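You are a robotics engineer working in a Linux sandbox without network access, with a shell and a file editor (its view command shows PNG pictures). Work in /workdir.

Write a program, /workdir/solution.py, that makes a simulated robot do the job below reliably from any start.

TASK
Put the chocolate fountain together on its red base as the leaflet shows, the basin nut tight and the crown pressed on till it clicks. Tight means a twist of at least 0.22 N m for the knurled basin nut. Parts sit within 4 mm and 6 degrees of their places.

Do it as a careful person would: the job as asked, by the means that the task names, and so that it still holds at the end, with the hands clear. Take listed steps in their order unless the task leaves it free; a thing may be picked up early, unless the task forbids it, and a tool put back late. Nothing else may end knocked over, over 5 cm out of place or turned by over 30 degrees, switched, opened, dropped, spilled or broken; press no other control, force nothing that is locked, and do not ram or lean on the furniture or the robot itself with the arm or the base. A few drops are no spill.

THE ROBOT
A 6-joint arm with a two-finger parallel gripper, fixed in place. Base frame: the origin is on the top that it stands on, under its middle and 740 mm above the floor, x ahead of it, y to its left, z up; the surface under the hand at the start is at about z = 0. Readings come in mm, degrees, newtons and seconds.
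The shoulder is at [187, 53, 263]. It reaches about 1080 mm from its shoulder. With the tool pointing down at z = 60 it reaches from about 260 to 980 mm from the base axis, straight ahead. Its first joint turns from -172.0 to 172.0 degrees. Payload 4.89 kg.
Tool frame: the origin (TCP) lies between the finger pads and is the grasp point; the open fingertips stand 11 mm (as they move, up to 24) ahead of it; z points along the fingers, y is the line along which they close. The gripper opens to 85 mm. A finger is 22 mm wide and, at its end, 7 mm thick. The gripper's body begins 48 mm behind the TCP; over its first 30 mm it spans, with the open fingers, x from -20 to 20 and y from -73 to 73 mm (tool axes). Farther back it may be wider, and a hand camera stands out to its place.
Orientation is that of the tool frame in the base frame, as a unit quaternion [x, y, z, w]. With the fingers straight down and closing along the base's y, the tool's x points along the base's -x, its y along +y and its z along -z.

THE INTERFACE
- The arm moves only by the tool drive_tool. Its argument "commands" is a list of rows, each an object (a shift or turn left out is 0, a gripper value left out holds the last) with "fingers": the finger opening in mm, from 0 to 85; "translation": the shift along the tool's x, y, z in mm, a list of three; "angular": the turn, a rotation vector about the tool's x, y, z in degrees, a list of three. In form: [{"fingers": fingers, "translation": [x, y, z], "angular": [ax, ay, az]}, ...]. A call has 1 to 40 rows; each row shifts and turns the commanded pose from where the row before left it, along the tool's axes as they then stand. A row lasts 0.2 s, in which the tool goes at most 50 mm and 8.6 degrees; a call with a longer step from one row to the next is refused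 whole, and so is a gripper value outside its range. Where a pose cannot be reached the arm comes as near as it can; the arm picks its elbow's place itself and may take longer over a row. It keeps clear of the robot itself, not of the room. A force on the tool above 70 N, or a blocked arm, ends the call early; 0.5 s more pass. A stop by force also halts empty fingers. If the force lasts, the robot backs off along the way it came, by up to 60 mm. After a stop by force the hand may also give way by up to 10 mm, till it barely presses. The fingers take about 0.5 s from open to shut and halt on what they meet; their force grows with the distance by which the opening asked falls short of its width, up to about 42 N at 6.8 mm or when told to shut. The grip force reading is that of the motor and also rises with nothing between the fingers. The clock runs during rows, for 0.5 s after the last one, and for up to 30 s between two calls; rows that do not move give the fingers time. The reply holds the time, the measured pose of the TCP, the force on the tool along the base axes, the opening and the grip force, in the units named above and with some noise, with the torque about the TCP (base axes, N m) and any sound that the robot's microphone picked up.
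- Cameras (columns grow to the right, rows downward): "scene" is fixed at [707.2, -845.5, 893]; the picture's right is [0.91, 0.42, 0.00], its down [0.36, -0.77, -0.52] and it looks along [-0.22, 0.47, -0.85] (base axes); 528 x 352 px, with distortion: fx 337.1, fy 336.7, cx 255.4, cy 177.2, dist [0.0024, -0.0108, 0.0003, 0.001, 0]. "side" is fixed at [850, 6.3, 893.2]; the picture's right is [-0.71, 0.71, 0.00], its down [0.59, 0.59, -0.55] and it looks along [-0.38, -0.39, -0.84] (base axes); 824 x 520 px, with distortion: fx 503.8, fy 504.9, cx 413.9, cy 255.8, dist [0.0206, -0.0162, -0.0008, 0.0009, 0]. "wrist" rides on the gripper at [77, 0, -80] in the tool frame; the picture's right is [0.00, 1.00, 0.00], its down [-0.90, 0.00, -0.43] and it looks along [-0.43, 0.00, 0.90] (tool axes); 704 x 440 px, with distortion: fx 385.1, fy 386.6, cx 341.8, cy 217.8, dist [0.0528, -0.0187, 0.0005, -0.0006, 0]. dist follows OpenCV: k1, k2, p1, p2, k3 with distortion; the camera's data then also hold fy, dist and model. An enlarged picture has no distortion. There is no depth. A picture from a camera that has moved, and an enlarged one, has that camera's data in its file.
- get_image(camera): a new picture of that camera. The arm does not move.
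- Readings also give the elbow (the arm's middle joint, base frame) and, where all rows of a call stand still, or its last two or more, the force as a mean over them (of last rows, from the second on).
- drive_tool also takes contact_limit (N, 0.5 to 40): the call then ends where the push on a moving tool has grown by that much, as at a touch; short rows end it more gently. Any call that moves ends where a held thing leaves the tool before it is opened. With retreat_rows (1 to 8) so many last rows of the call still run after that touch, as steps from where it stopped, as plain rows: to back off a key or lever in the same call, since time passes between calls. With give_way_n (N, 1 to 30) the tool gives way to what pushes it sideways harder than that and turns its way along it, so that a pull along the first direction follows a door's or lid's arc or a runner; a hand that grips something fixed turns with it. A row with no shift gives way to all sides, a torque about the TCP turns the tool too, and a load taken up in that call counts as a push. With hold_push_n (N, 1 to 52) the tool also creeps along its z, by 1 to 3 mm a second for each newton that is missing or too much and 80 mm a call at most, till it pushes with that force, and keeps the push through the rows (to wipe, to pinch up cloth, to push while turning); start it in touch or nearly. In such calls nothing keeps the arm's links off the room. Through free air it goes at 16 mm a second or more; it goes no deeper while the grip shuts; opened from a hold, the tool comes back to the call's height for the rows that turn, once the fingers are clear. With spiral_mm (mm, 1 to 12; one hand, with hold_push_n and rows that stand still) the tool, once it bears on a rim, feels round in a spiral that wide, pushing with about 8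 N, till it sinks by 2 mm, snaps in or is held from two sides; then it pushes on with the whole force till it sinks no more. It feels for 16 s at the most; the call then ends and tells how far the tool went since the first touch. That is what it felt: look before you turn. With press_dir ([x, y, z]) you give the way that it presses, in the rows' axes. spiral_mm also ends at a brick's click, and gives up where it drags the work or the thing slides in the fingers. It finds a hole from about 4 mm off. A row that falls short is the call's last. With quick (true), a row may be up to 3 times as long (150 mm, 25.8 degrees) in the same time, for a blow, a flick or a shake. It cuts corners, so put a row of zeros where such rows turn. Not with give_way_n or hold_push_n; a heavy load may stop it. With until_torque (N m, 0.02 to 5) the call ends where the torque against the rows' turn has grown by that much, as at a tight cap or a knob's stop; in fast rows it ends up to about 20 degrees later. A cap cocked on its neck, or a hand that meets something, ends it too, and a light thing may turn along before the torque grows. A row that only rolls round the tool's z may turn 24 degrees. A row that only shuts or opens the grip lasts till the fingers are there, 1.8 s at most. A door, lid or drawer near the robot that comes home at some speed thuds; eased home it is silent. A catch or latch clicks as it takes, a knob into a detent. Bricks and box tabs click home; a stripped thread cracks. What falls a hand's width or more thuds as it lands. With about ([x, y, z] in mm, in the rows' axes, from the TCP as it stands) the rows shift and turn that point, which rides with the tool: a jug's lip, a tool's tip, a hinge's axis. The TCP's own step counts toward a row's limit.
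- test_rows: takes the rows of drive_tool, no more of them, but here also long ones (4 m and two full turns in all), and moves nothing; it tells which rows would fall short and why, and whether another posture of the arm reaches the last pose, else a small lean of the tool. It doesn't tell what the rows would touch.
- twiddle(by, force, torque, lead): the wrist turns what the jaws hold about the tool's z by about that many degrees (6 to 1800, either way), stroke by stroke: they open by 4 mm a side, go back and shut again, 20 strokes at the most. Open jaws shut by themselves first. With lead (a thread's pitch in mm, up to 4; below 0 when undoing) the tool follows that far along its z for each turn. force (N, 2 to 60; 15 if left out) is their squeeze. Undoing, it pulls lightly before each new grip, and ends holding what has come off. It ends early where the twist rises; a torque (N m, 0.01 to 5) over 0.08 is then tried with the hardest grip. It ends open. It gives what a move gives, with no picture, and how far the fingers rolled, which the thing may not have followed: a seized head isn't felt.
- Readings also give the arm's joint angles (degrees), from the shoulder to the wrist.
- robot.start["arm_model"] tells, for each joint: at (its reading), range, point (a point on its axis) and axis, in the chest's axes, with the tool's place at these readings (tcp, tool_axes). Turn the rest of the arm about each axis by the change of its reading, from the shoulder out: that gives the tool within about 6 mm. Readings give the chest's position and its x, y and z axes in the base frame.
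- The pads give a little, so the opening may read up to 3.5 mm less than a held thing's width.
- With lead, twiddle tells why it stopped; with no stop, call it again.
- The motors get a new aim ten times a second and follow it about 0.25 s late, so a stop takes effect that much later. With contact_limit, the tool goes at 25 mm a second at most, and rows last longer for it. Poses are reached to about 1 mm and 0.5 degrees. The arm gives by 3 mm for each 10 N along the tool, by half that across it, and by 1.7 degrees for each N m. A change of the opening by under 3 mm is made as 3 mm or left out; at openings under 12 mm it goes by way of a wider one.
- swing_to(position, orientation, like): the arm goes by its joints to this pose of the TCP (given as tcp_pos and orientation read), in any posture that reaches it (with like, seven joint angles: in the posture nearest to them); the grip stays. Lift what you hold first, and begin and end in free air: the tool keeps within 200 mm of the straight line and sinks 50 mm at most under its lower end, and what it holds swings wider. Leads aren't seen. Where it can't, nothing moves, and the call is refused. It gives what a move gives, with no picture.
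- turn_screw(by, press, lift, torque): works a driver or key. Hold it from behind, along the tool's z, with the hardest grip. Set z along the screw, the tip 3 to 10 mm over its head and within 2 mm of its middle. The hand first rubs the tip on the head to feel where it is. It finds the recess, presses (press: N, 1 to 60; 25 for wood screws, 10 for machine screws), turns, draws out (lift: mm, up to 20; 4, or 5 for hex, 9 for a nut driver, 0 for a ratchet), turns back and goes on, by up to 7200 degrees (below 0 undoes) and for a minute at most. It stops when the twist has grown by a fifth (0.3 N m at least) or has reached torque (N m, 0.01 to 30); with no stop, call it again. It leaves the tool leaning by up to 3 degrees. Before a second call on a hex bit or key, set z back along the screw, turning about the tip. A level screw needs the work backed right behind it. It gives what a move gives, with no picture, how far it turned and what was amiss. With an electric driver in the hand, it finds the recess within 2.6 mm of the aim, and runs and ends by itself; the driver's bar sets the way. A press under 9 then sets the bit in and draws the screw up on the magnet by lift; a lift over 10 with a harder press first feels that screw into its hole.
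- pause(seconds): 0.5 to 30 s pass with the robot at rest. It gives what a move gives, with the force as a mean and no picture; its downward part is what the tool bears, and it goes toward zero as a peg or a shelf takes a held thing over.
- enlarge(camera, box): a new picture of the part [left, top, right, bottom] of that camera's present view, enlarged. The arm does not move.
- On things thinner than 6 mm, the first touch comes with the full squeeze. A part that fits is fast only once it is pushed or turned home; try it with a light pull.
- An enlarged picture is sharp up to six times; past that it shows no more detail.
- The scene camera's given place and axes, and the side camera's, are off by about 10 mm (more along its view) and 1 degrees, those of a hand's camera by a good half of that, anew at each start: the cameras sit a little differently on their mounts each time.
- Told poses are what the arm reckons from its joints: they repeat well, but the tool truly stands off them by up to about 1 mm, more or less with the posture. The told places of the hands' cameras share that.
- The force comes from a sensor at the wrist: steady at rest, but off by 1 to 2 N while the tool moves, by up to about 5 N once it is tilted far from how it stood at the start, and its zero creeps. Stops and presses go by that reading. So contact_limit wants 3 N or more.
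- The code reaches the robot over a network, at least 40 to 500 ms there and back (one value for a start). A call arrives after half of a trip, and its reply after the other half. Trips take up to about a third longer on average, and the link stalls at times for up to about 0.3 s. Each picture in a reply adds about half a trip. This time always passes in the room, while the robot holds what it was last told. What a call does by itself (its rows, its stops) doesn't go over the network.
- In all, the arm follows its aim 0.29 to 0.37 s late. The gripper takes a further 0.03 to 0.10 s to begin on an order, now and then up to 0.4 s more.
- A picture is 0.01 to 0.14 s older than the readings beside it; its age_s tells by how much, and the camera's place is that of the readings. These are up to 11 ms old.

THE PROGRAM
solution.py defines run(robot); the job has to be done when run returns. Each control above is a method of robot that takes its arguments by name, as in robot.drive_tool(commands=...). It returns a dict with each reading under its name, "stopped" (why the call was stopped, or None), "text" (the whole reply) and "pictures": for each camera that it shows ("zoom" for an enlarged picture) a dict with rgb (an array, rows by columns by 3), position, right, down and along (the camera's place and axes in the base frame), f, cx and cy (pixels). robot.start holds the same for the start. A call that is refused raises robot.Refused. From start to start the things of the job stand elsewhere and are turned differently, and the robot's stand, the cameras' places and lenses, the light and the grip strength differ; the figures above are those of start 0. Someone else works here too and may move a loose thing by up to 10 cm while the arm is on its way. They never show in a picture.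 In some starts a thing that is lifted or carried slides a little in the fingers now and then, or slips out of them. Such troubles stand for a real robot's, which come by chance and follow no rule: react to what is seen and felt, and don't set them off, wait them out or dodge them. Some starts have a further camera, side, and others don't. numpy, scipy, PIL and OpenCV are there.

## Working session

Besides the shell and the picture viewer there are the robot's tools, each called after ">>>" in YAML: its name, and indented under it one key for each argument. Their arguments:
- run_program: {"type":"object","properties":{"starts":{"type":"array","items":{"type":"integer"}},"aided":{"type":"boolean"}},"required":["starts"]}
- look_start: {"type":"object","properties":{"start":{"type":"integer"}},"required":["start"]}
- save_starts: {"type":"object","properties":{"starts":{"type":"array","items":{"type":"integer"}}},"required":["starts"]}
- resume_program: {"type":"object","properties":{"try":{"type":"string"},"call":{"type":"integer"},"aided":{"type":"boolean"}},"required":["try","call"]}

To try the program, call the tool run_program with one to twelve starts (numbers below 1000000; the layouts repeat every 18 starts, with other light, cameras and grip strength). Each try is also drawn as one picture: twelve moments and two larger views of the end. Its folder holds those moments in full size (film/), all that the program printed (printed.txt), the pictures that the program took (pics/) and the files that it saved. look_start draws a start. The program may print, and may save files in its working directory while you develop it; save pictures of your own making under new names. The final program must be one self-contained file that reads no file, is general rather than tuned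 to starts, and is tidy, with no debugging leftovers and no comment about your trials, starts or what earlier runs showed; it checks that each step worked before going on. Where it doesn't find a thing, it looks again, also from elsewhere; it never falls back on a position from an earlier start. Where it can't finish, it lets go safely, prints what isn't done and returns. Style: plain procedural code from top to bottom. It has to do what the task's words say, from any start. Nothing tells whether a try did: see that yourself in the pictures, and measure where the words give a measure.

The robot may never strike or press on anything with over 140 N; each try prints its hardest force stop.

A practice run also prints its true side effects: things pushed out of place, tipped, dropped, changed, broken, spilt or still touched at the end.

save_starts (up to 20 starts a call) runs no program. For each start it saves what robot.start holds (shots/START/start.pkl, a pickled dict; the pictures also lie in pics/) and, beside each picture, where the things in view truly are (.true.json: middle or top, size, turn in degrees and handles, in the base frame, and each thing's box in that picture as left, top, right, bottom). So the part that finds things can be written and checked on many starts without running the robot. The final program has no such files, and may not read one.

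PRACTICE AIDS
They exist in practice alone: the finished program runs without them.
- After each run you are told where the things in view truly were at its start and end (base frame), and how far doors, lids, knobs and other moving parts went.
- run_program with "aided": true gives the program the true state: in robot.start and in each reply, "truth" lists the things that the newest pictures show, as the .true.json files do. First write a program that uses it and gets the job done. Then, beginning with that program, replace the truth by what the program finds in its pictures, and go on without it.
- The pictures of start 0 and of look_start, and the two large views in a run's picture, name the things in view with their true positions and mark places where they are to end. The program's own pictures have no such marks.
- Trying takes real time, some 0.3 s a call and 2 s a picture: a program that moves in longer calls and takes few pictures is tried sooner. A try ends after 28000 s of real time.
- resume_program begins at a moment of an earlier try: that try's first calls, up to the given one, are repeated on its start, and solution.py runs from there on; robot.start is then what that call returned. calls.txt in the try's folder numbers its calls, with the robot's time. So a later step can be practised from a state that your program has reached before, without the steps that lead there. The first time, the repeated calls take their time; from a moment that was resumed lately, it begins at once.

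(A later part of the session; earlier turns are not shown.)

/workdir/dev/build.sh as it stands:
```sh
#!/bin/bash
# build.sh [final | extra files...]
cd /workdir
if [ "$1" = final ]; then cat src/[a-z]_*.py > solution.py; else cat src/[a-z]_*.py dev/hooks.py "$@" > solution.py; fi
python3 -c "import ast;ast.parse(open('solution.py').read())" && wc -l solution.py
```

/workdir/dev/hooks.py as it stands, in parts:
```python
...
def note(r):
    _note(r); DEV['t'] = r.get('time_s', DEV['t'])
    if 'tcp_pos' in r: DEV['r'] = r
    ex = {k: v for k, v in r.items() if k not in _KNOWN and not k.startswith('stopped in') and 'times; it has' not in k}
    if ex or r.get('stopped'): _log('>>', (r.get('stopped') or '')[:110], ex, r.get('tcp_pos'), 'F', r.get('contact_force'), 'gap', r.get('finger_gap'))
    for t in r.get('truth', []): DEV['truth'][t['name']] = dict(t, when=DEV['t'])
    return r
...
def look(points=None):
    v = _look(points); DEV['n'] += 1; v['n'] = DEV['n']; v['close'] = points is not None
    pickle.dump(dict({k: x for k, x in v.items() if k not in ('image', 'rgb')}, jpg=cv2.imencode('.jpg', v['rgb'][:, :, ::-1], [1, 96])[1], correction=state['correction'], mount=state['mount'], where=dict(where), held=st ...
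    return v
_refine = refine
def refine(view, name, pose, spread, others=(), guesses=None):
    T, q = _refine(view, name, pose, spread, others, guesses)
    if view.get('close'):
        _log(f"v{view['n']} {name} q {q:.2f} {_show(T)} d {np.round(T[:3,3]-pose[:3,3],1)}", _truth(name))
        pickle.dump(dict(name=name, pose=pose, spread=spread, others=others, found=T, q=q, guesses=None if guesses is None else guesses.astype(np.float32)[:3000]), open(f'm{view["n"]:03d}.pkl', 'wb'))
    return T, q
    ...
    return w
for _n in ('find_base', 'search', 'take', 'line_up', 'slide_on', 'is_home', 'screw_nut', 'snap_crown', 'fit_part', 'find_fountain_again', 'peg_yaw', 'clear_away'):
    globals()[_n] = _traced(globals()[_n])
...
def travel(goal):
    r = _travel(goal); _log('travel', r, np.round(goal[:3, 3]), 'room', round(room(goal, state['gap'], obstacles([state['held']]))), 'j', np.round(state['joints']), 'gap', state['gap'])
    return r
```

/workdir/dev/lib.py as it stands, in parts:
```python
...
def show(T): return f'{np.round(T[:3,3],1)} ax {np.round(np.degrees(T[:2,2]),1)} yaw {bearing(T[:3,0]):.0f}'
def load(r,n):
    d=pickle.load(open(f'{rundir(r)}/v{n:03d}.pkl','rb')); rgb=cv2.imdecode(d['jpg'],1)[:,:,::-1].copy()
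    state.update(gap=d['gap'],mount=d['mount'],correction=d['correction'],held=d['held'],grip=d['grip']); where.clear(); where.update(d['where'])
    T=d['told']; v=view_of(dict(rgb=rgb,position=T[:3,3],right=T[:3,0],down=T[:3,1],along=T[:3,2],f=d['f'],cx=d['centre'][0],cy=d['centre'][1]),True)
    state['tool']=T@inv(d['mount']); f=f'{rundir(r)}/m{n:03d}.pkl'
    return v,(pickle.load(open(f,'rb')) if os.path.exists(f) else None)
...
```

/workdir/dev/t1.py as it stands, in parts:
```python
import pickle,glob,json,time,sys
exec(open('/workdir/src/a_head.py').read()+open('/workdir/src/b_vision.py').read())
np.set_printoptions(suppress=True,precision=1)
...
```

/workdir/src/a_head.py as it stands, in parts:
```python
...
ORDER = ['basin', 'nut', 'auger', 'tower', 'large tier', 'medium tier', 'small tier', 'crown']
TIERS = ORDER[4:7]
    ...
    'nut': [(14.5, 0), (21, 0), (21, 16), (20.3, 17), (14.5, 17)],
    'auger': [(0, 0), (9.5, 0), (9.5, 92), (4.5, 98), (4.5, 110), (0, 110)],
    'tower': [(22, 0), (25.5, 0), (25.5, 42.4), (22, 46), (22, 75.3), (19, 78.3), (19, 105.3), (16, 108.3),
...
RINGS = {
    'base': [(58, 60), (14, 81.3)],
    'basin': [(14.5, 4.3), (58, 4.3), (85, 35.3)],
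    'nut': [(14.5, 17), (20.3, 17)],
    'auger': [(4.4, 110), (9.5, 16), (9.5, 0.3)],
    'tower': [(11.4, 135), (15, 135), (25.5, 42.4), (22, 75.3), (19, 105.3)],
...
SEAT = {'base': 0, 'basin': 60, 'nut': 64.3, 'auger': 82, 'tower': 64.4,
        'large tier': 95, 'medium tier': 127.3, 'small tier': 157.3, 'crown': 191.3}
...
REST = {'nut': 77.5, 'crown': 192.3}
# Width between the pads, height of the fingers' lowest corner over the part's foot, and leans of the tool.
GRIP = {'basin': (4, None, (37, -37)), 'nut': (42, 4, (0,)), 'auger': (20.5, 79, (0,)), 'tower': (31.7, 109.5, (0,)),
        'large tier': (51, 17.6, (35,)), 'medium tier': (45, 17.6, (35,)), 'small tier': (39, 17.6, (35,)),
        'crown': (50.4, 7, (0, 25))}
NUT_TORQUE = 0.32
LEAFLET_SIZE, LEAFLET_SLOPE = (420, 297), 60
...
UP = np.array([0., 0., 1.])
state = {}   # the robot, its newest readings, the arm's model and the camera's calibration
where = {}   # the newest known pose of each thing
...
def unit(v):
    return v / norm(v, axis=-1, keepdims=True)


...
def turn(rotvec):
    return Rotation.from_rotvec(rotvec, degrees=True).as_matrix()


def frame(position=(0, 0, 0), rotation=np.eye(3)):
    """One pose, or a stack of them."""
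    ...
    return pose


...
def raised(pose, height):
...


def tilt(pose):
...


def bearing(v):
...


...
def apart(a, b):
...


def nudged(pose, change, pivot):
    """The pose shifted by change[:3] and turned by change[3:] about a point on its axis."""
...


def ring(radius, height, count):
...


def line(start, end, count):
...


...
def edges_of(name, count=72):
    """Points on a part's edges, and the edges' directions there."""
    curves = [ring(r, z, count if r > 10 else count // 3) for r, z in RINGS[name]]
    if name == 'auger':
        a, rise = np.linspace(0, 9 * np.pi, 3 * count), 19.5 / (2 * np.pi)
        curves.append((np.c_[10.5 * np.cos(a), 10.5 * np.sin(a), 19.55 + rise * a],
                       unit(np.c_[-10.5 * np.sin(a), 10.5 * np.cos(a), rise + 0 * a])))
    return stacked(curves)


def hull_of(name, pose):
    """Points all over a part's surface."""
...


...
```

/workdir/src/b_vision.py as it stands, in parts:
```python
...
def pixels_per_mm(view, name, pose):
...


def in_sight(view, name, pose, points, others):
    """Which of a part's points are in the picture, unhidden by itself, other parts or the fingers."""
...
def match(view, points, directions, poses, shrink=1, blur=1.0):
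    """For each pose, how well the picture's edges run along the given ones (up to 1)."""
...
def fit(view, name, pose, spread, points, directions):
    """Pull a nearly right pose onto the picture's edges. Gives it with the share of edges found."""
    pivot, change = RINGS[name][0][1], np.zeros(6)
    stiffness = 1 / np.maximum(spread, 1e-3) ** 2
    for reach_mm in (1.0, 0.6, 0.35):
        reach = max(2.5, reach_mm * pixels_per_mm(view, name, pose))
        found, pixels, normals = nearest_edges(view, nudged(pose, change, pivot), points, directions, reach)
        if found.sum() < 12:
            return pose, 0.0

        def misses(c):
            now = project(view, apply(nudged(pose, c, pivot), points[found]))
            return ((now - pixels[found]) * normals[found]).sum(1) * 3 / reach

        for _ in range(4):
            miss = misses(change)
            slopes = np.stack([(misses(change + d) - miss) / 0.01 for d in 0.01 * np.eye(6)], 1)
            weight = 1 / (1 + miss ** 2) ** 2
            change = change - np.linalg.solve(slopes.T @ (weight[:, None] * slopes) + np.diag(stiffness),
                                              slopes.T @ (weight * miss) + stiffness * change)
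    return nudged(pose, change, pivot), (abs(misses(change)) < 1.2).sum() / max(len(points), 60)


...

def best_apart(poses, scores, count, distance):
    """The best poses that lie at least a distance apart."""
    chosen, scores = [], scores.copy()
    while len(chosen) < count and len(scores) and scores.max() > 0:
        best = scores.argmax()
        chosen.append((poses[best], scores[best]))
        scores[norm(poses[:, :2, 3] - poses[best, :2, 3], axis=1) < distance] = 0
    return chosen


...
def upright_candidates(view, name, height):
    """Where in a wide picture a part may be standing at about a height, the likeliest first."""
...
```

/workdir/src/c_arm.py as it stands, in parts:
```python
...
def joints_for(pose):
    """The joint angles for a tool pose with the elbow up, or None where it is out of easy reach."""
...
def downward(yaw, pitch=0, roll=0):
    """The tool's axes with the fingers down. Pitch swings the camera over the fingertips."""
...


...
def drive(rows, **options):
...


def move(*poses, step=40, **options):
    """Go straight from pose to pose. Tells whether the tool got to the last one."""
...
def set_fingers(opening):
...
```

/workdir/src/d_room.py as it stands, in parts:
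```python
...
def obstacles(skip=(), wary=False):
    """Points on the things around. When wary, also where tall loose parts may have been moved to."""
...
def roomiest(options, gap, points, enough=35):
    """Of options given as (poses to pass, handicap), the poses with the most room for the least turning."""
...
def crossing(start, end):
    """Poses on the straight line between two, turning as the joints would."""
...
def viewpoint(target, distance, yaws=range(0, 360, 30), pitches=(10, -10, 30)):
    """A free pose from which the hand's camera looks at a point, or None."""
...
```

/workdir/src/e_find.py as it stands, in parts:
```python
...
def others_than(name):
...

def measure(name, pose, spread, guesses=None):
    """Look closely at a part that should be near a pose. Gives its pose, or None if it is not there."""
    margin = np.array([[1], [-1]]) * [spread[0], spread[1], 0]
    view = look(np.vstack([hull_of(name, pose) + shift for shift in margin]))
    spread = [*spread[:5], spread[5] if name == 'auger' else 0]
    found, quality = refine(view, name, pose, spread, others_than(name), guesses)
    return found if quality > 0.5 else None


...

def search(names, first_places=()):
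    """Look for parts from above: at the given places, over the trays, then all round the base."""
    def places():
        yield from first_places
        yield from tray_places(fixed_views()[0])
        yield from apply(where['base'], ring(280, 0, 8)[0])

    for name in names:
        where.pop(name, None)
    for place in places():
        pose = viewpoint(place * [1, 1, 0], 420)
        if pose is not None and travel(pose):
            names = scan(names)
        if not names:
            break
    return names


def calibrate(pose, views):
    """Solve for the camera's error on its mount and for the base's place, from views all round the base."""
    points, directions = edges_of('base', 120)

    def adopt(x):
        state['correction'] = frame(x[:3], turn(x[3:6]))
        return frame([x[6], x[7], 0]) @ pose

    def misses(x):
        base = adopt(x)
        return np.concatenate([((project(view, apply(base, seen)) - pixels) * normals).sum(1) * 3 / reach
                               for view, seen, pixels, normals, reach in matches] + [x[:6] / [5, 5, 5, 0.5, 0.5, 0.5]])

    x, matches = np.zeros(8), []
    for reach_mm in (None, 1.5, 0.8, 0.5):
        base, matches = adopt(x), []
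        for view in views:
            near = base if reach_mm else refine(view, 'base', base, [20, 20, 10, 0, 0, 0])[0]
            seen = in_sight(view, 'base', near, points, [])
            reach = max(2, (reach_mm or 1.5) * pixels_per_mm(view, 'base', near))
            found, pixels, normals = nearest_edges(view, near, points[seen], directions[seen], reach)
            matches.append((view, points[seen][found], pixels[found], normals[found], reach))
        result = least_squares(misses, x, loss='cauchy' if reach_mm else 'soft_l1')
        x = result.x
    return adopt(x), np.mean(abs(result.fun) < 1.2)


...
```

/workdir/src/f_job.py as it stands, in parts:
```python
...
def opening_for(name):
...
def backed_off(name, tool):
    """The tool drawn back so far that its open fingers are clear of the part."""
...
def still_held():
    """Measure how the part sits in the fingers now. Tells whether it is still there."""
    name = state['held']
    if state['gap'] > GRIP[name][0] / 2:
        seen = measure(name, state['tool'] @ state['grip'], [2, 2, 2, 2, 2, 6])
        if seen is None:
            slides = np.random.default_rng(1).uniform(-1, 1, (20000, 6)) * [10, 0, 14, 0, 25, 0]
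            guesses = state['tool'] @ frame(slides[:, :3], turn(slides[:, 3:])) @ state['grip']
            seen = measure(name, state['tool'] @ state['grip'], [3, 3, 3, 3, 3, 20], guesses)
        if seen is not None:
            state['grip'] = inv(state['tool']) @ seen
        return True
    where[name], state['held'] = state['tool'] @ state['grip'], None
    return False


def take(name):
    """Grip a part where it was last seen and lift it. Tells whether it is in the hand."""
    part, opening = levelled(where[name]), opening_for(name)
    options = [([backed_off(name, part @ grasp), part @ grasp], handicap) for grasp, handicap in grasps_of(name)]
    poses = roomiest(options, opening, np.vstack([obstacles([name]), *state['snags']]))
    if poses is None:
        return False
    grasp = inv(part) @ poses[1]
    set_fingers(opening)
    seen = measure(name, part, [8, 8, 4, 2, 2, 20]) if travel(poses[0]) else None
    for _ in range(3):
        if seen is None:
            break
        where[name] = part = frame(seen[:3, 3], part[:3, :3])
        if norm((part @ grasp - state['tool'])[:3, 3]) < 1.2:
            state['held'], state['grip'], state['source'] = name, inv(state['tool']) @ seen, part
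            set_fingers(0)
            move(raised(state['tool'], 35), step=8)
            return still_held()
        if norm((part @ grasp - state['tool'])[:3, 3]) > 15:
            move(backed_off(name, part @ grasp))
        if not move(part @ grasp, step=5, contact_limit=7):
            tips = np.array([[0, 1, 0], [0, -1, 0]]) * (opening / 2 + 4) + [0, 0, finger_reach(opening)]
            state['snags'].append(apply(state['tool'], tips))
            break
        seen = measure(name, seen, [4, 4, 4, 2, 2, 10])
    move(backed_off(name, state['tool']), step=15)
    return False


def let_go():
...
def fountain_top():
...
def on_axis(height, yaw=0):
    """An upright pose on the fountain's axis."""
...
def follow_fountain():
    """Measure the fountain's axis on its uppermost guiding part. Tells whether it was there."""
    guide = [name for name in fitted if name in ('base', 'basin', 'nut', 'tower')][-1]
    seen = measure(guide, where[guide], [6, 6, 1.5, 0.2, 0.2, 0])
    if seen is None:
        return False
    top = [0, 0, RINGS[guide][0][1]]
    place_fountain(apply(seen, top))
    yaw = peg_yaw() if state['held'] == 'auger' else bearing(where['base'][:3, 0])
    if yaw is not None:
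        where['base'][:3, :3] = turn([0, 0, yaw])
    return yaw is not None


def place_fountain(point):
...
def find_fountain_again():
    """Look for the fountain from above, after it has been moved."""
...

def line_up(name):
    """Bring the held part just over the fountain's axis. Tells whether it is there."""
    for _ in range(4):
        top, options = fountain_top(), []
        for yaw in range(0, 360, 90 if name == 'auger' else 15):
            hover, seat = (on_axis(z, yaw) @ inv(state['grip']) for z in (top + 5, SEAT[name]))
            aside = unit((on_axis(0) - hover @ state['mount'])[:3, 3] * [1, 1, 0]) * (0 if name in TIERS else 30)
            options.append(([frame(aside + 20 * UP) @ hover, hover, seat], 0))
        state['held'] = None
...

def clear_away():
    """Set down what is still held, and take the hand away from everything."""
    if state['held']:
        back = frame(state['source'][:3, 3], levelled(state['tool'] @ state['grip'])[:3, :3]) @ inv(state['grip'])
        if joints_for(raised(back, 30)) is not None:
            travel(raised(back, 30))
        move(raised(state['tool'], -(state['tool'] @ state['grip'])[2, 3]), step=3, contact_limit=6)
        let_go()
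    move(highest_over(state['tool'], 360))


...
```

>>> resume_program:
  try: "013_start0"
  call: 87
  aided: true

```text
start 0: the program ran to its end; ended at 345 s after 37 calls; force stops 0; side effects: cf nut is still touched; picture: runs/014_start0/film.png
truly, at the start (base frame, mm): fountain base middle [423.0, -399.0, 48.0], turned 68.0 degrees; fountain basin middle [518.0, -663.0, 22.0], turned 86.0 degrees; fountain auger middle [381.0, -648.0, 59.0], turned 86.0 degrees; fountain tower middle [381.0, -734.0, 72.0], turned 86.0 degrees; large fountain tier middle [398.0, -67.0, 19.0], turned 91.0 degrees; medium fountain tier middle [530.0, -184.0, 19.0], turned 91.0 degrees; small fountain tier middle [516.0, -27.0, 19.0], turned -79.0 degrees; knurled basin nut middle [394.0, -569.0, 13.0], turned 86.0 degrees; fountain crown middle [413.0, -205.0, 15.0], turned -68.0 degrees; chocolate fountain leaflet middle [156.0, -430.0, 133.0], turned 79.0 degrees; tier draining tray middle [459.0, -121.0, 6.0], turned 91.0 degrees; basin draining tray middle [478.0, -660.0, 7.0], turned 86.0 degrees
truly, at the end (base frame, mm): fountain base middle [421.0, -397.0, 48.0], turned 60.0 degrees; fountain basin middle [421.0, -397.0, 78.0], turned 66.0 degrees; fountain auger middle [381.0, -648.0, 59.0], turned 86.0 degrees; fountain tower middle [381.0, -734.0, 72.0], turned 86.0 degrees; large fountain tier middle [398.0, -67.0, 19.0], turned 91.0 degrees; medium fountain tier middle [530.0, -184.0, 19.0], turned 91.0 degrees; small fountain tier middle [516.0, -27.0, 19.0], turned -79.0 degrees; knurled basin nut middle [421.0, -397.0, 73.0], turned 67.0 degrees; fountain crown middle [413.0, -205.0, 15.0], turned -68.0 degrees; chocolate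 fountain leaflet middle [156.0, -430.0, 133.0], turned 79.0 degrees; basin draining tray middle [478.0, -660.0, 7.0], turned 86.0 degrees; tier draining tray middle [459.0, -121.0, 6.0], turned 91.0 degrees
p 6 yaw 61.79 M [-0.14, -0.18, 0.39] F [-1.0, -0.6, 0.1] None None | true [422.0, -396.0] z [64.0, 81.0] tilt 0 yaw 76.0 | true [422.0, -396.0] z [0.0, 95.0] tilt 0 yaw 68.0
step 7 yaw 60.82 M [0.24, -0.14, 0.44] F [0.4, -1.3, -0.4] None None | true [422.0, -396.0] z [64.0, 81.0] tilt 0 yaw 75.0 | true [422.0, -396.0] z [0.0, 95.0] tilt 0 yaw 68.0
step 8 yaw 59.62 M [-0.04, -0.3, 0.0] F [-0.6, -3.3, 0.3] None None | true [422.0, -396.0] z [64.0, 81.0] tilt 0 yaw 74.0 | true [422.0, -396.0] z [0.0, 95.0] tilt 0 yaw 67.0
step 9 yaw 58.32 M [0.4, -0.5, -0.13] F [-0.1, -1.9, -0.1] None None | true [422.0, -396.0] z [64.0, 81.0] tilt 0 yaw 73.0 | true [422.0, -396.0] z [0.0, 95.0] tilt 0 yaw 66.0
step 10 yaw 57.48 M [-0.42, 0.47, 0.29] F [-0.3, 2.7, 2.4] None None | true [422.0, -396.0] z [64.0, 81.0] tilt 0 yaw 73.0 | true [422.0, -396.0] z [0.0, 95.0] tilt 0 yaw 66.0
step 11 yaw 56.47 M [-0.45, 0.39, 0.26] F [-0.8, 1.5, 2.4] None None | true [422.0, -396.0] z [64.0, 81.0] tilt 0 yaw 72.0 | true [422.0, -396.0] z [0.0, 95.0] tilt 0 yaw 65.0
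pause yaw 56.39 M [0.34, -0.42, -0.2] F [0.1, -4.1, 0.1] None None | true [422.0, -396.0] z [64.0, 81.0] tilt 0 yaw 72.0 | true [422.0, -396.0] z [0.0, 95.0] tilt 0 yaw 65.0
open yaw 55.88 M [0.07, -0.02, 0.02] F [0.0, -0.6, -0.1] None None | true [422.0, -396.0] z [64.0, 81.0] tilt 0 yaw 72.0 | true [422.0, -396.0] z [0.0, 95.0] tilt 0 yaw 65.0
shut yaw 55.94 M [-0.39, 0.12, 0.07] F [-2.2, 0.7, 1.4] None None | true [422.0, -396.0] z [64.0, 81.0] tilt 0 yaw 72.0 | true [422.0, -396.0] z [0.0, 95.0] tilt 0 yaw 65.0
 343.9 >> stopped in row 14: the torque grew by the amount asked; the commanded pose is now the measured one {} [421.4, -397.2, 90.3] F [0.7, 1.1, 0.7] gap 40.7
until yaw 50.62 M [0.38, -0.34, 0.02] F [0.7, 1.1, 0.7] stopped in row 14: the torque grew by the amount a None | true [421.0, -397.0] z [64.0, 81.0] tilt 0 yaw 67.0 | true [421.0, -397.0] z [0.0, 95.0] tilt 0 yaw 60.0
time_s: 343.9
tcp_pos: [421.4, -397.2, 90.3]
orientation: [0.338, 0.941, -0.003, 0.002]
contact_force: [0.7, 1.1, 0.7]
ft_torque: [0.38, -0.34, 0.02]
finger_gap: 40.7
finger_force: 41.4
joint angles: [-62.1, 25.7, 0.0, 117.6, 143.6, 90.1, -22.6]
elbow: [152.0, -160.0, 646.0]
joints allow a turn about the tool's z of: [190.0, -150.0]
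chest position: [0.1, 0.0, 263.0]
chest axes: [[1.0, 0.0, 0.0001], [0.0, 1.0, 0.0001], [-0.0001, -0.0001, 1.0]]
stopped in row 14: the torque grew by the amount asked; the commanded pose is now the measured one
```

```bash
cd /workdir; cut -c1-220 runs/014_start0/printed.txt | grep -E '^(open|shut|step|pause|until)'; grep -v '^#' runs/013_start0/calls.txt | sed -n 85,88p; grep -rn "twist at" runs/008_start0/printed.txt | head -3
```

```text
open yaw 68.26 M [0.01, -0.04, -0.01] F [-0.2, -0.2, -0.2] None None | true [422.0, -396.0] z [64.0, 81.0] tilt 0 yaw 80.0 | true [422.0, -396.0] z [0.0, 95.0] tilt 0 yaw 68.0
shut yaw 68.21 M [-0.06, -0.21, -0.12] F [0.3, -1.0, -0.1] None None | true [422.0, -396.0] z [64.0, 81.0] tilt 0 yaw 80.0 | true [422.0, -396.0] z [0.0, 95.0] tilt 0 yaw 68.0
step 0 yaw 67.76 M [-0.04, -0.09, 0.36] F [-0.9, 0.0, -0.2] None None | true [422.0, -396.0] z [64.0, 81.0] tilt 0 yaw 80.0 | true [422.0, -396.0] z [0.0, 95.0] tilt 0 yaw 68.0
step 1 yaw 66.65 M [0.19, 0.02, 0.38] F [0.0, -1.0, 0.5] None None | true [422.0, -396.0] z [64.0, 81.0] tilt 0 yaw 79.0 | true [422.0, -396.0] z [0.0, 95.0] tilt 0 yaw 68.0
step 2 yaw 65.63 M [-0.14, -0.14, 0.34] F [-0.1, -0.6, -0.1] None None | true [422.0, -396.0] z [64.0, 81.0] tilt 0 yaw 79.0 | true [422.0, -396.0] z [0.0, 95.0] tilt 0 yaw 68.0
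step 3 yaw 64.64 M [-0.13, -0.1, 0.36] F [0.1, -1.1, -0.4] None None | true [422.0, -396.0] z [64.0, 81.0] tilt 0 yaw 78.0 | true [422.0, -396.0] z [0.0, 95.0] tilt 0 yaw 68.0
step 4 yaw 63.68 M [0.21, -0.01, 0.45] F [-0.6, 0.3, 1.1] None None | true [422.0, -396.0] z [64.0, 81.0] tilt 0 yaw 77.0 | true [422.0, -396.0] z [0.0, 95.0] tilt 0 yaw 68.0
step 5 yaw 62.75 M [-0.24, 0.04, 0.45] F [-0.2, 0.2, -0.1] None None | true [422.0, -396.0] z [64.0, 81.0] tilt 0 yaw 77.0 | true [422.0, -396.0] z [0.0, 95.0] tilt 0 yaw 68.0
step 6 yaw 61.79 M [-0.14, -0.18, 0.39] F [-1.0, -0.6, 0.1] None None | true [422.0, -396.0] z [64.0, 81.0] tilt 0 yaw 76.0 | true [422.0, -396.0] z [0.0, 95.0] tilt 0 yaw 68.0
step 7 yaw 60.82 M [0.24, -0.14, 0.44] F [0.4, -1.3, -0.4] None None | true [422.0, -396.0] z [64.0, 81.0] tilt 0 yaw 75.0 | true [422.0, -396.0] z [0.0, 95.0] tilt 0 yaw 68.0
step 8 yaw 59.62 M [-0.04, -0.3, 0.0] F [-0.6, -3.3, 0.3] None None | true [422.0, -396.0] z [64.0, 81.0] tilt 0 yaw 74.0 | true [422.0, -396.0] z [0.0, 95.0] tilt 0 yaw 67.0
step 9 yaw 58.32 M [0.4, -0.5, -0.13] F [-0.1, -1.9, -0.1] None None | true [422.0, -396.0] z [64.0, 81.0] tilt 0 yaw 73.0 | true [422.0, -396.0] z [0.0, 95.0] tilt 0 yaw 66.0
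step 10 yaw 57.48 M [-0.42, 0.47, 0.29] F [-0.3, 2.7, 2.4] None None | true [422.0, -396.0] z [64.0, 81.0] tilt 0 yaw 73.0 | true [422.0, -396.0] z [0.0, 95.0] tilt 0 yaw 66.0
step 11 yaw 56.47 M [-0.45, 0.39, 0.26] F [-0.8, 1.5, 2.4] None None | true [422.0, -396.0] z [64.0, 81.0] tilt 0 yaw 72.0 | true [422.0, -396.0] z [0.0, 95.0] tilt 0 yaw 65.0
pause yaw 56.39 M [0.34, -0.42, -0.2] F [0.1, -4.1, 0.1] None None | true [422.0, -396.0] z [64.0, 81.0] tilt 0 yaw 72.0 | true [422.0, -396.0] z [0.0, 95.0] tilt 0 yaw 65.0
open yaw 55.88 M [0.07, -0.02, 0.02] F [0.0, -0.6, -0.1] None None | true [422.0, -396.0] z [64.0, 81.0] tilt 0 yaw 72.0 | true [422.0, -396.0] z [0.0, 95.0] tilt 0 yaw 65.0
shut yaw 55.94 M [-0.39, 0.12, 0.07] F [-2.2, 0.7, 1.4] None None | true [422.0, -396.0] z [64.0, 81.0] tilt 0 yaw 72.0 | true [422.0, -396.0] z [0.0, 95.0] tilt 0 yaw 65.0
until yaw 50.62 M [0.38, -0.34, 0.02] F [0.7, 1.1, 0.7] stopped in row 14: the torque grew by the amount a None | true [421.0, -397.0] z [64.0, 81.0] tilt 0 yaw 67.0 | true [421.0, -397.0] z [0.0, 95.0] tilt 0 yaw 60.0
85 286.6 s enlarge
86 289.2 s drive_tool
87 302.2 s twiddle
88 304.1 s drive_tool
66:   >> the twist at the wrist rose to the torque asked for {'fingers rolled': 102.0, 'strokes': 3}
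```

```bash
cd /workdir; python3 - <<'E'
def sub(f,a,b,n=1):
    s=open(f).read(); assert s.count(a)>=1,(f,a); open(f,'w').write(s.replace(a,b))
A,B,E_,F='src/a_head.py','src/b_vision.py','src/e_find.py','src/f_job.py'
sub(A,'''        a, rise = np.linspace(0, 9 * np.pi, 3 * count), 19.5 / (2 * np.pi)
''','''        a, rise = np.linspace(0, 9 * np.pi, 3 * count), AUGER_PITCH / (2 * np.pi)
        curves.append(line((-5, 0, 107.3), (-10.5, 0, 107.3), count // 3))
''')
sub(A,'NUT_TORQUE = 0.32','NUT_TORQUE, NUT_PITCH, AUGER_PITCH = 0.3, 2, 19.5')
sub(A,"'auger': (20.5, 79,","'auger': (20.5, 74,")
s=open(B).read(); i=s.index('def refine('); j=s.index('def best_apart')
s=s[:i]+'''def refine(view, name, pose, slack, others=(), guesses=None):
    """The best pose near a guess, and its quality. The slack is given sideways, in height and in tilt."""
    spread = np.array([slack[0], slack[0], slack[1], slack[2], slack[2], 30 * (name == 'auger')], float)
    pivot, rng = RINGS[name][0][1], np.random.default_rng(1)

    def shown(at, count):
        points, directions = edges_of(name, count)
        seen = in_sight(view, name, at, points, others)
        return points[seen], directions[seen]

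    edges, shrink = shown(pose, 36), max(1, round(pixels_per_mm(view, name, pose) / 2))
    if len(edges[0]) < 12:
        return pose, 0.0
    poses = pose[None] if guesses is None else guesses
    for scale, blur in ((1, 2.0), (0.35, 1.5), (0.12, 1.0), (0.05, 1.0)):
        changes = rng.uniform(-scale, scale, (3000, 6)) * spread
        poses = np.concatenate([poses, nudged(poses[rng.integers(len(poses), size=3000)], changes, pivot)])
        poses = poses[np.argsort(-match(view, *edges, poses, shrink, blur))[:25]]
    results = [fit(view, name, start, spread, *shown(start, 72)) for start in (pose, poses[0], poses[12])]
    if name == 'auger':
        # Screwed along its axis the auger looks alike but for its ends.
        best, spins = max(results, key=lambda result: result[1])[0], np.arange(-180, 180, 2)[:, None] * UP
        poses = best @ frame(spins * AUGER_PITCH / 360, turn(spins))
        start = poses[match(view, *shown(best, 72), poses, 1, 1.5).argmax()]
        results.append(fit(view, name, start, spread, *shown(start, 72)))
    return max(results, key=lambda result: result[1])


'''+s[j:]
s=s.replace('''    pivot, change = RINGS[name][0][1], np.zeros(6)
''','''    if len(points) < 12:
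        return pose, 0.0
    pivot, change = RINGS[name][0][1], np.zeros(6)
''')
open(B,'w').write(s)
s=open(E_).read(); i=s.index('def measure('); j=s.index('def search(')
s=s[:i]+'''def measure(name, pose, slack, guesses=None):
    """Look closely at a part that should be near a pose. Gives its pose, or None if it is not there."""
    hull = hull_of(name, pose)
    view = look(np.vstack([hull + shift for shift in ring(slack[0], 0, 4)[0]]))
    found, quality = refine(view, name, pose, slack, others_than(name), guesses)
    return found if quality > (0.5 if name == 'auger' else 0.6) else None


def scan(names, height=0):
    """Look for upright parts in all that the hand's camera sees. Gives the names of those still missing."""
    wide, missing = look(), []
    for name in names:
        tried = [refine(wide, name, pose, (4, 2, 0), others_than(name))
                 for pose, _ in upright_candidates(wide, name, height)]
        for pose, quality in sorted(tried, key=lambda result: -result[1])[:2]:
            pose = measure(name, pose, (3, 3, 0.5)) if quality > 0.5 else None
            if pose is not None:
                where[name] = pose
                break
        else:
            missing.append(name)
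    return missing


'''+s[j:]
s=s.replace('[20, 20, 10, 0, 0, 0]','(20, 10, 0)')
open(E_,'w').write(s)
sub(F,'[2, 2, 2, 2, 2, 6]','(2, 3, 2)'); sub(F,'[3, 3, 3, 3, 3, 20]','(3, 3, 3)'); sub(F,'[8, 8, 4, 2, 2, 20]','(8, 4, 2)'); sub(F,'[4, 4, 4, 2, 2, 10]','(4, 4, 2)'); sub(F,'[6, 6, 1.5, 0.2, 0.2, 0]','(6, 1.5, 0.2)')
s=open(F).read(); i=s.index('def line_up('); j=s.index('def clear_away')
s=s[:i]+'''def line_up(name, twist):
    """Bring the held part just over the fountain's axis. Tells whether it is there."""
    for _ in range(4):
        top, options = fountain_top(), []
        for yaw in range(twist, twist + 360, 90 if name == 'auger' else 15):
            hover, seat = (on_axis(z, yaw) @ inv(state['grip']) for z in (top + 5, SEAT[name]))
            aside = unit((on_axis(0) - hover @ state['mount'])[:3, 3] * [1, 1, 0]) * (0 if name in TIERS else 30)
            options.append(([frame(aside + 20 * UP) @ hover, hover, seat], 0))
        poses = roomiest(options, state['gap'], obstacles([name, *fitted]))
        if poses is None:
            return False
        wanted = bearing((poses[1] @ state['grip'])[:3, 0])
        arrived = travel(poses[0])
        if not still_held():
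            return False
        if not (arrived and follow_fountain()):
            find_fountain_again()
            continue
        yaw = wanted - bearing(where['base'][:3, 0])
        goal = on_axis(top + 5, twist + 90 * round((yaw - twist) / 90) if name == 'auger' else yaw)
        for share in (1, 0.7, 0.5, 0.5):
            part = state['tool'] @ state['grip']
            hover = frame((1 - share) * (part - goal)[:3, 3]) @ goal @ inv(state['grip'])
            if joints_for(hover) is None or not move(hover, step=8):
                break
            if not still_held():
                return False
            miss = inv(goal) @ state['tool'] @ state['grip']
            if norm(miss[:2, 3]) < 0.9 and tilt(miss) < 1 and abs(bearing(miss[:3, 0])) < 2.5:
                return True
    return False


def above_rest(name):
    return (state['tool'] @ state['grip'])[2, 3] - REST.get(name, SEAT[name])


def press(newtons, **options):
    drive([{}] * 5, hold_push_n=newtons, press_dir=(-UP @ state['tool'][:3, :3]).tolist(), **options)


def slide_on(name):
    """Lower the held part, giving way sideways, and feel for the way if it catches. Tells whether it rests."""
    for attempt in range(4):
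        if attempt == 2:
            press(6, spiral_mm=2)
        move(raised(state['tool'], -above_rest(name) - 3), step=2.5, contact_limit=7, give_way_n=1.5)
        if state['gap'] < GRIP[name][0] / 2:
            return still_held()
        if above_rest(name) < (4 if attempt else 1.2):
            return True
    move(raised(state['tool'], fountain_top() + 10 - (state['tool'] @ state['grip'])[2, 3]), step=5)
    return False


def on_fountain(name):
    """Where a part is that sits at any height on the fountain's axis, or None."""
    heights = np.arange(SEAT[name] - 1, max(fountain_top(), SEAT[name] + 2), 0.5)
    yaw = bearing((inv(where['base']) @ where[name])[:3, 0])
    return measure(name, on_axis(max(where[name][2, 3], SEAT[name]), yaw), (1.5, 1.5, 1),
                   np.array([on_axis(z, yaw) for z in heights]))


def is_home(name):
    """Check from aside that a part sits in its place."""
    stand = viewpoint(on_axis(SEAT[name] + RINGS[name][0][1] / 2)[:3, 3], 260, pitches=(-12, 0))
    seen = on_fountain(name) if stand is not None and travel(stand) else None
    if seen is None:
        return False
    where[name] = seen
    return abs(seen[2, 3] - SEAT[name]) < 2.5 and tilt(seen) < 3 and apart(seen, where['base']) < 3.5


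def takes_twist():
    """Grip the nut and turn on by degrees. Tells whether the wrist feels it to be tight."""
    idle, twists = drive([{}] * 2)['ft_torque'][2], []
    set_fingers(0)
    while len(twists) < 12 and sum(twist > NUT_TORQUE - 0.03 for twist in twists) < 2:
        twists.append(drive([{'angular': [0, 0, 1]}, {}, {}])['ft_torque'][2] - idle)
    set_fingers(opening_for('nut'))
    return sum(twist > NUT_TORQUE - 0.03 for twist in twists) == 2


def screw_nut():
    """Run the nut down its thread and tighten it, centring the hand anew every two turns."""
    stalled = False
    for _ in range(9):
        nut = on_fountain('nut')
        if nut is None:
            return False
        place_fountain(nut[:3, 3])
        grasp = frame(nut[:3, 3] + 26 * UP, downward(bearing(nut[:3, 3]) + 30))
        move(*crossing(state['tool'], grasp), step=8)
        if stalled and takes_twist():
            move(backed_off('nut', state['tool']), step=15)
            return True
        reply = note(state['robot'].twiddle(by=720, force=20, torque=NUT_TORQUE, lead=NUT_PITCH))
        where['nut'] = on_axis(nut[2, 3] - reply.get('fingers rolled', 0) / 360 * NUT_PITCH)
        stalled = bool(reply['stopped'])
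    return False


def snap_crown():
    """Press the held crown on till it clicks."""
    for newtons in (12, 18):
        if 'snap' not in state['heard']:
            press(newtons)
    return 'snap' in state['heard']


def fit_part(name):
    """Fetch a part and put it on the fountain, trying again where a step fails."""
    twists = [0, 5, -5, 10, -10] * 2
    for _ in range(10):
        if state['held'] or take(name):
            state['heard'] = ''
            if not (line_up(name, twists.pop(0)) and slide_on(name)) and state['held']:
                continue
        if state['held']:
            fast = name != 'crown' or snap_crown()
            let_go()
            if name == 'nut':
                fast = screw_nut()
            if is_home(name) and fast:
                return True
        else:
            set_fingers(85)
            if search([name], [where[name][:3, 3]]):
                return False
    return False


'''+s[j:]
open(F,'w').write(s)
sub('dev/hooks.py',"'screw_nut',","'screw_nut', 'takes_twist',")
E
cat > dev/t3.py <<'E'
exec(open('/workdir/dev/lib.py').read())
for n in (21,44,45,46,47,50,51,52,53,54,57,58,59):
    v,m=load(13,n); t=time.time(); T,q=refine(v,'auger',m['pose'],(4,4,2),m['others']); print(n,show(T),round(q,2),'was',show(m['found']),round(m['q'],2),round(time.time()-t,2))
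for n in (6,18):
    v,m=load(13,n); where.clear()
    for name in ORDER:
        t=time.time(); print(n,name,[(np.round(p[:2,3]).tolist(),round(float(s),2),round(float(refine(v,name,p,(4,2,0))[1]),2)) for p,s in upright_candidates(v,name,0)],round(time.time()-t,1))
E
python3 dev/t3.py
```

```text
21 [ 379.8 -650.    10.1] ax [0.2 0.3] yaw -173 0.51 was [ 379.7 -650.     8.2] ax [0.2 0.3] yaw 151 0.53 0.19
44 [ 380.3 -649.4    4.1] ax [-0.   0.1] yaw 87 0.85 was [ 380.2 -649.2    7.1] ax [-0.   0.1] yaw 140 0.68 0.17
45 [ 380.1 -649.6    3.9] ax [-0.   0.1] yaw 87 0.83 was [ 379.9 -649.3    5.5] ax [ 0.1 -0.1] yaw 118 0.73 0.18
46 [ 380.1 -649.6   38.6] ax [-0.3 -0.2] yaw 87 0.79 was [ 380.  -649.4   39.6] ax [-0.2 -0.5] yaw 111 0.74 0.17
47 [ 426.8 -428.2  119.2] ax [0.2 0.6] yaw 66 0.78 was [ 426.8 -428.1  120. ] ax [0.1 0.5] yaw 83 0.74 0.17
50 [ 422.3 -397.4   99.5] ax [-0.1  0.2] yaw 51 0.77 was [ 422.3 -397.4   99.9] ax [-0.1  0.1] yaw 61 0.72 0.17
51 [ 420.6 -396.3   99.1] ax [ 0.1 -0.3] yaw 59 0.77 was [ 420.6 -396.4   99. ] ax [ 0.1 -0.3] yaw 61 0.73 0.16
52 [ 421.4 -398.2  100.5] ax [-0.1  0.3] yaw 67 0.76 was [ 421.4 -398.2  100.5] ax [-0.1  0.3] yaw 68 0.75 0.17
53 [ 421.7 -396.3  100.6] ax [ 0.1 -0.1] yaw 68 0.8 was [ 421.7 -396.3  100.6] ax [ 0.1 -0.1] yaw 69 0.78 0.16
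54 [ 427.8 -426.7  120.3] ax [ 0.1 -0. ] yaw 68 0.81 was [ 427.8 -426.7  120.2] ax [ 0.1 -0.1] yaw 70 0.77 0.17
57 [ 421.1 -397.4  100.4] ax [ 0.1 -0. ] yaw 66 0.78 was [ 421.1 -397.4  100.4] ax [ 0.1 -0.1] yaw 67 0.76 0.16
58 [ 421.1 -397.4   81.4] ax [ 0.1 -0.1] yaw 66 0.8 was [ 421.1 -397.4   81.4] ax [ 0.1 -0.1] yaw 68 0.78 0.16
59 [ 421.  -397.3   81.7] ax [-0.1  0.2] yaw 66 0.83 was [ 421.1 -397.4   81.7] ax [-0.1  0.2] yaw 68 0.8 0.15
6 basin [([414.0, -211.0], 0.29, 0.26), ([537.0, -191.0], 0.26, 0.34), ([396.0, -74.0], 0.25, 0.25), ([523.0, -26.0], 0.2, 0.25)] 0.4
6 nut [([412.0, -201.0], 0.7, 0.62), ([518.0, -28.0], 0.65, 0.69), ([536.0, -188.0], 0.52, 0.61), ([405.0, -211.0], 0.44, 0.63)] 0.3
6 auger [([410.0, -202.0], 0.29, 0.5), ([400.0, -82.0], 0.24, 0.33), ([350.0, -88.0], 0.24, 0.54), ([394.0, -66.0], 0.2, 0.32)] 0.4
6 tower [([390.0, -76.0], 0.47, 0.41), ([468.0, -51.0], 0.31, 0.44), ([397.0, -184.0], 0.31, 0.37), ([404.0, -194.0], 0.27, 0.39)] 0.3
6 large tier [([399.0, -69.0], 0.81, 1.0), ([412.0, -204.0], 0.58, 0.69), ([516.0, -35.0], 0.41, 0.4), ([510.0, -23.0], 0.39, 0.38)] 0.3
6 medium tier [([532.0, -186.0], 0.74, 0.95), ([412.0, -208.0], 0.49, 0.4), ([399.0, -69.0], 0.49, 0.5), ([516.0, -29.0], 0.44, 0.53)] 0.3
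6 small tier [([516.0, -29.0], 0.82, 1.0), ([418.0, -201.0], 0.53, 0.46), ([406.0, -207.0], 0.51, 0.43), ([532.0, -186.0], 0.43, 0.42)] 0.3
6 crown [([413.0, -207.0], 0.88, 1.0), ([520.0, -31.0], 0.53, 0.45), ([399.0, -67.0], 0.52, 0.45), ([534.0, -187.0], 0.42, 0.47)] 0.3
18 basin [([517.0, -665.0], 0.77, 0.96), ([381.0, -646.0], 0.28, 0.42), ([395.0, -568.0], 0.27, 0.4), ([401.0, -579.0], 0.21, 0.29)] 0.4
18 nut [([393.0, -571.0], 0.7, 1.0), ([382.0, -768.0], 0.58, 0.48), ([513.0, -664.0], 0.39, 0.5), ([381.0, -648.0], 0.37, 0.28)] 0.2
18 auger [([379.0, -649.0], 0.51, 0.79), ([393.0, -580.0], 0.26, 0.45), ([378.0, -762.0], 0.16, 0.43), ([418.0, -422.0], 0.16, 0.38)] 0.4
18 tower [([380.0, -735.0], 0.56, 0.92), ([389.0, -595.0], 0.29, 0.28), ([373.0, -577.0], 0.2, 0.29), ([366.0, -685.0], 0.19, 0.19)] 0.4
18 large tier [([396.0, -575.0], 0.32, 0.31), ([380.0, -758.0], 0.32, 0.3), ([434.0, -374.0], 0.22, 0.26), ([521.0, -664.0], 0.22, 0.27)] 0.3
18 medium tier [([380.0, -764.0], 0.48, 0.34), ([394.0, -574.0], 0.44, 0.48), ([430.0, -377.0], 0.25, 0.37), ([585.0, -664.0], 0.24, 0.28)] 0.3
18 small tier [([380.0, -762.0], 0.46, 0.32), ([394.0, -577.0], 0.4, 0.34), ([591.0, -564.0], 0.3, 0.31), ([428.0, -360.0], 0.29, 0.35)] 0.3
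18 crown [([396.0, -571.0], 0.47, 0.43), ([380.0, -765.0], 0.38, 0.35), ([591.0, -666.0], 0.28, 0.38), ([515.0, -665.0], 0.25, 0.2)] 0.4
```

```bash
cd /workdir; python3 - <<'E'
def sub(f,a,b):
    s=open(f).read(); assert s.count(a)>=1,(f,a); open(f,'w').write(s.replace(a,b))
sub('src/a_head.py',"(9.5, 0), (9.5, 92), (4.5, 98)","(9.5, 0), (9.5, 16), (10.4, 25), (10.4, 90), (4.5, 98)")
sub('src/e_find.py',"(0.5 if name == 'auger'","(0.42 if name == 'auger'")
E
python3 dev/t3.py | head -13 | cut -c1-70; dev/build.sh
```

```text
21 [ 381.5 -649.6    8.5] ax [-0.8  0.1] yaw -172 0.73 was [ 379.7 -65
44 [ 380.3 -649.4    4.2] ax [-0.   0.1] yaw 87 0.87 was [ 380.2 -649.
45 [ 380.1 -649.6    3.9] ax [-0.   0.1] yaw 87 0.83 was [ 379.9 -649.
46 [ 380.1 -649.6   38.6] ax [-0.3 -0.2] yaw 87 0.79 was [ 380.  -649.
47 [ 426.8 -428.2  119.2] ax [0.1 0.6] yaw 65 0.78 was [ 426.8 -428.1 
50 [ 422.3 -397.4   99.6] ax [-0.1  0.2] yaw 51 0.75 was [ 422.3 -397.
51 [ 420.6 -396.3   99.1] ax [ 0.1 -0.3] yaw 59 0.79 was [ 420.6 -396.
52 [ 421.4 -398.2  100.5] ax [-0.1  0.3] yaw 67 0.76 was [ 421.4 -398.
53 [ 421.7 -396.3  100.7] ax [ 0.1 -0. ] yaw 68 0.78 was [ 421.7 -396.
54 [ 427.8 -426.7  120.3] ax [ 0.1 -0. ] yaw 68 0.8 was [ 427.8 -426.7
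57 [ 421.1 -397.4  100.4] ax [ 0.1 -0. ] yaw 66 0.78 was [ 421.1 -397.
58 [ 421.1 -397.4   81.4] ax [ 0.1 -0.1] yaw 66 0.81 was [ 421.1 -397.
59 [ 421.  -397.3   81.8] ax [-0.1  0.2] yaw 66 0.83 was [ 421.1 -397.
1058 solution.py
```

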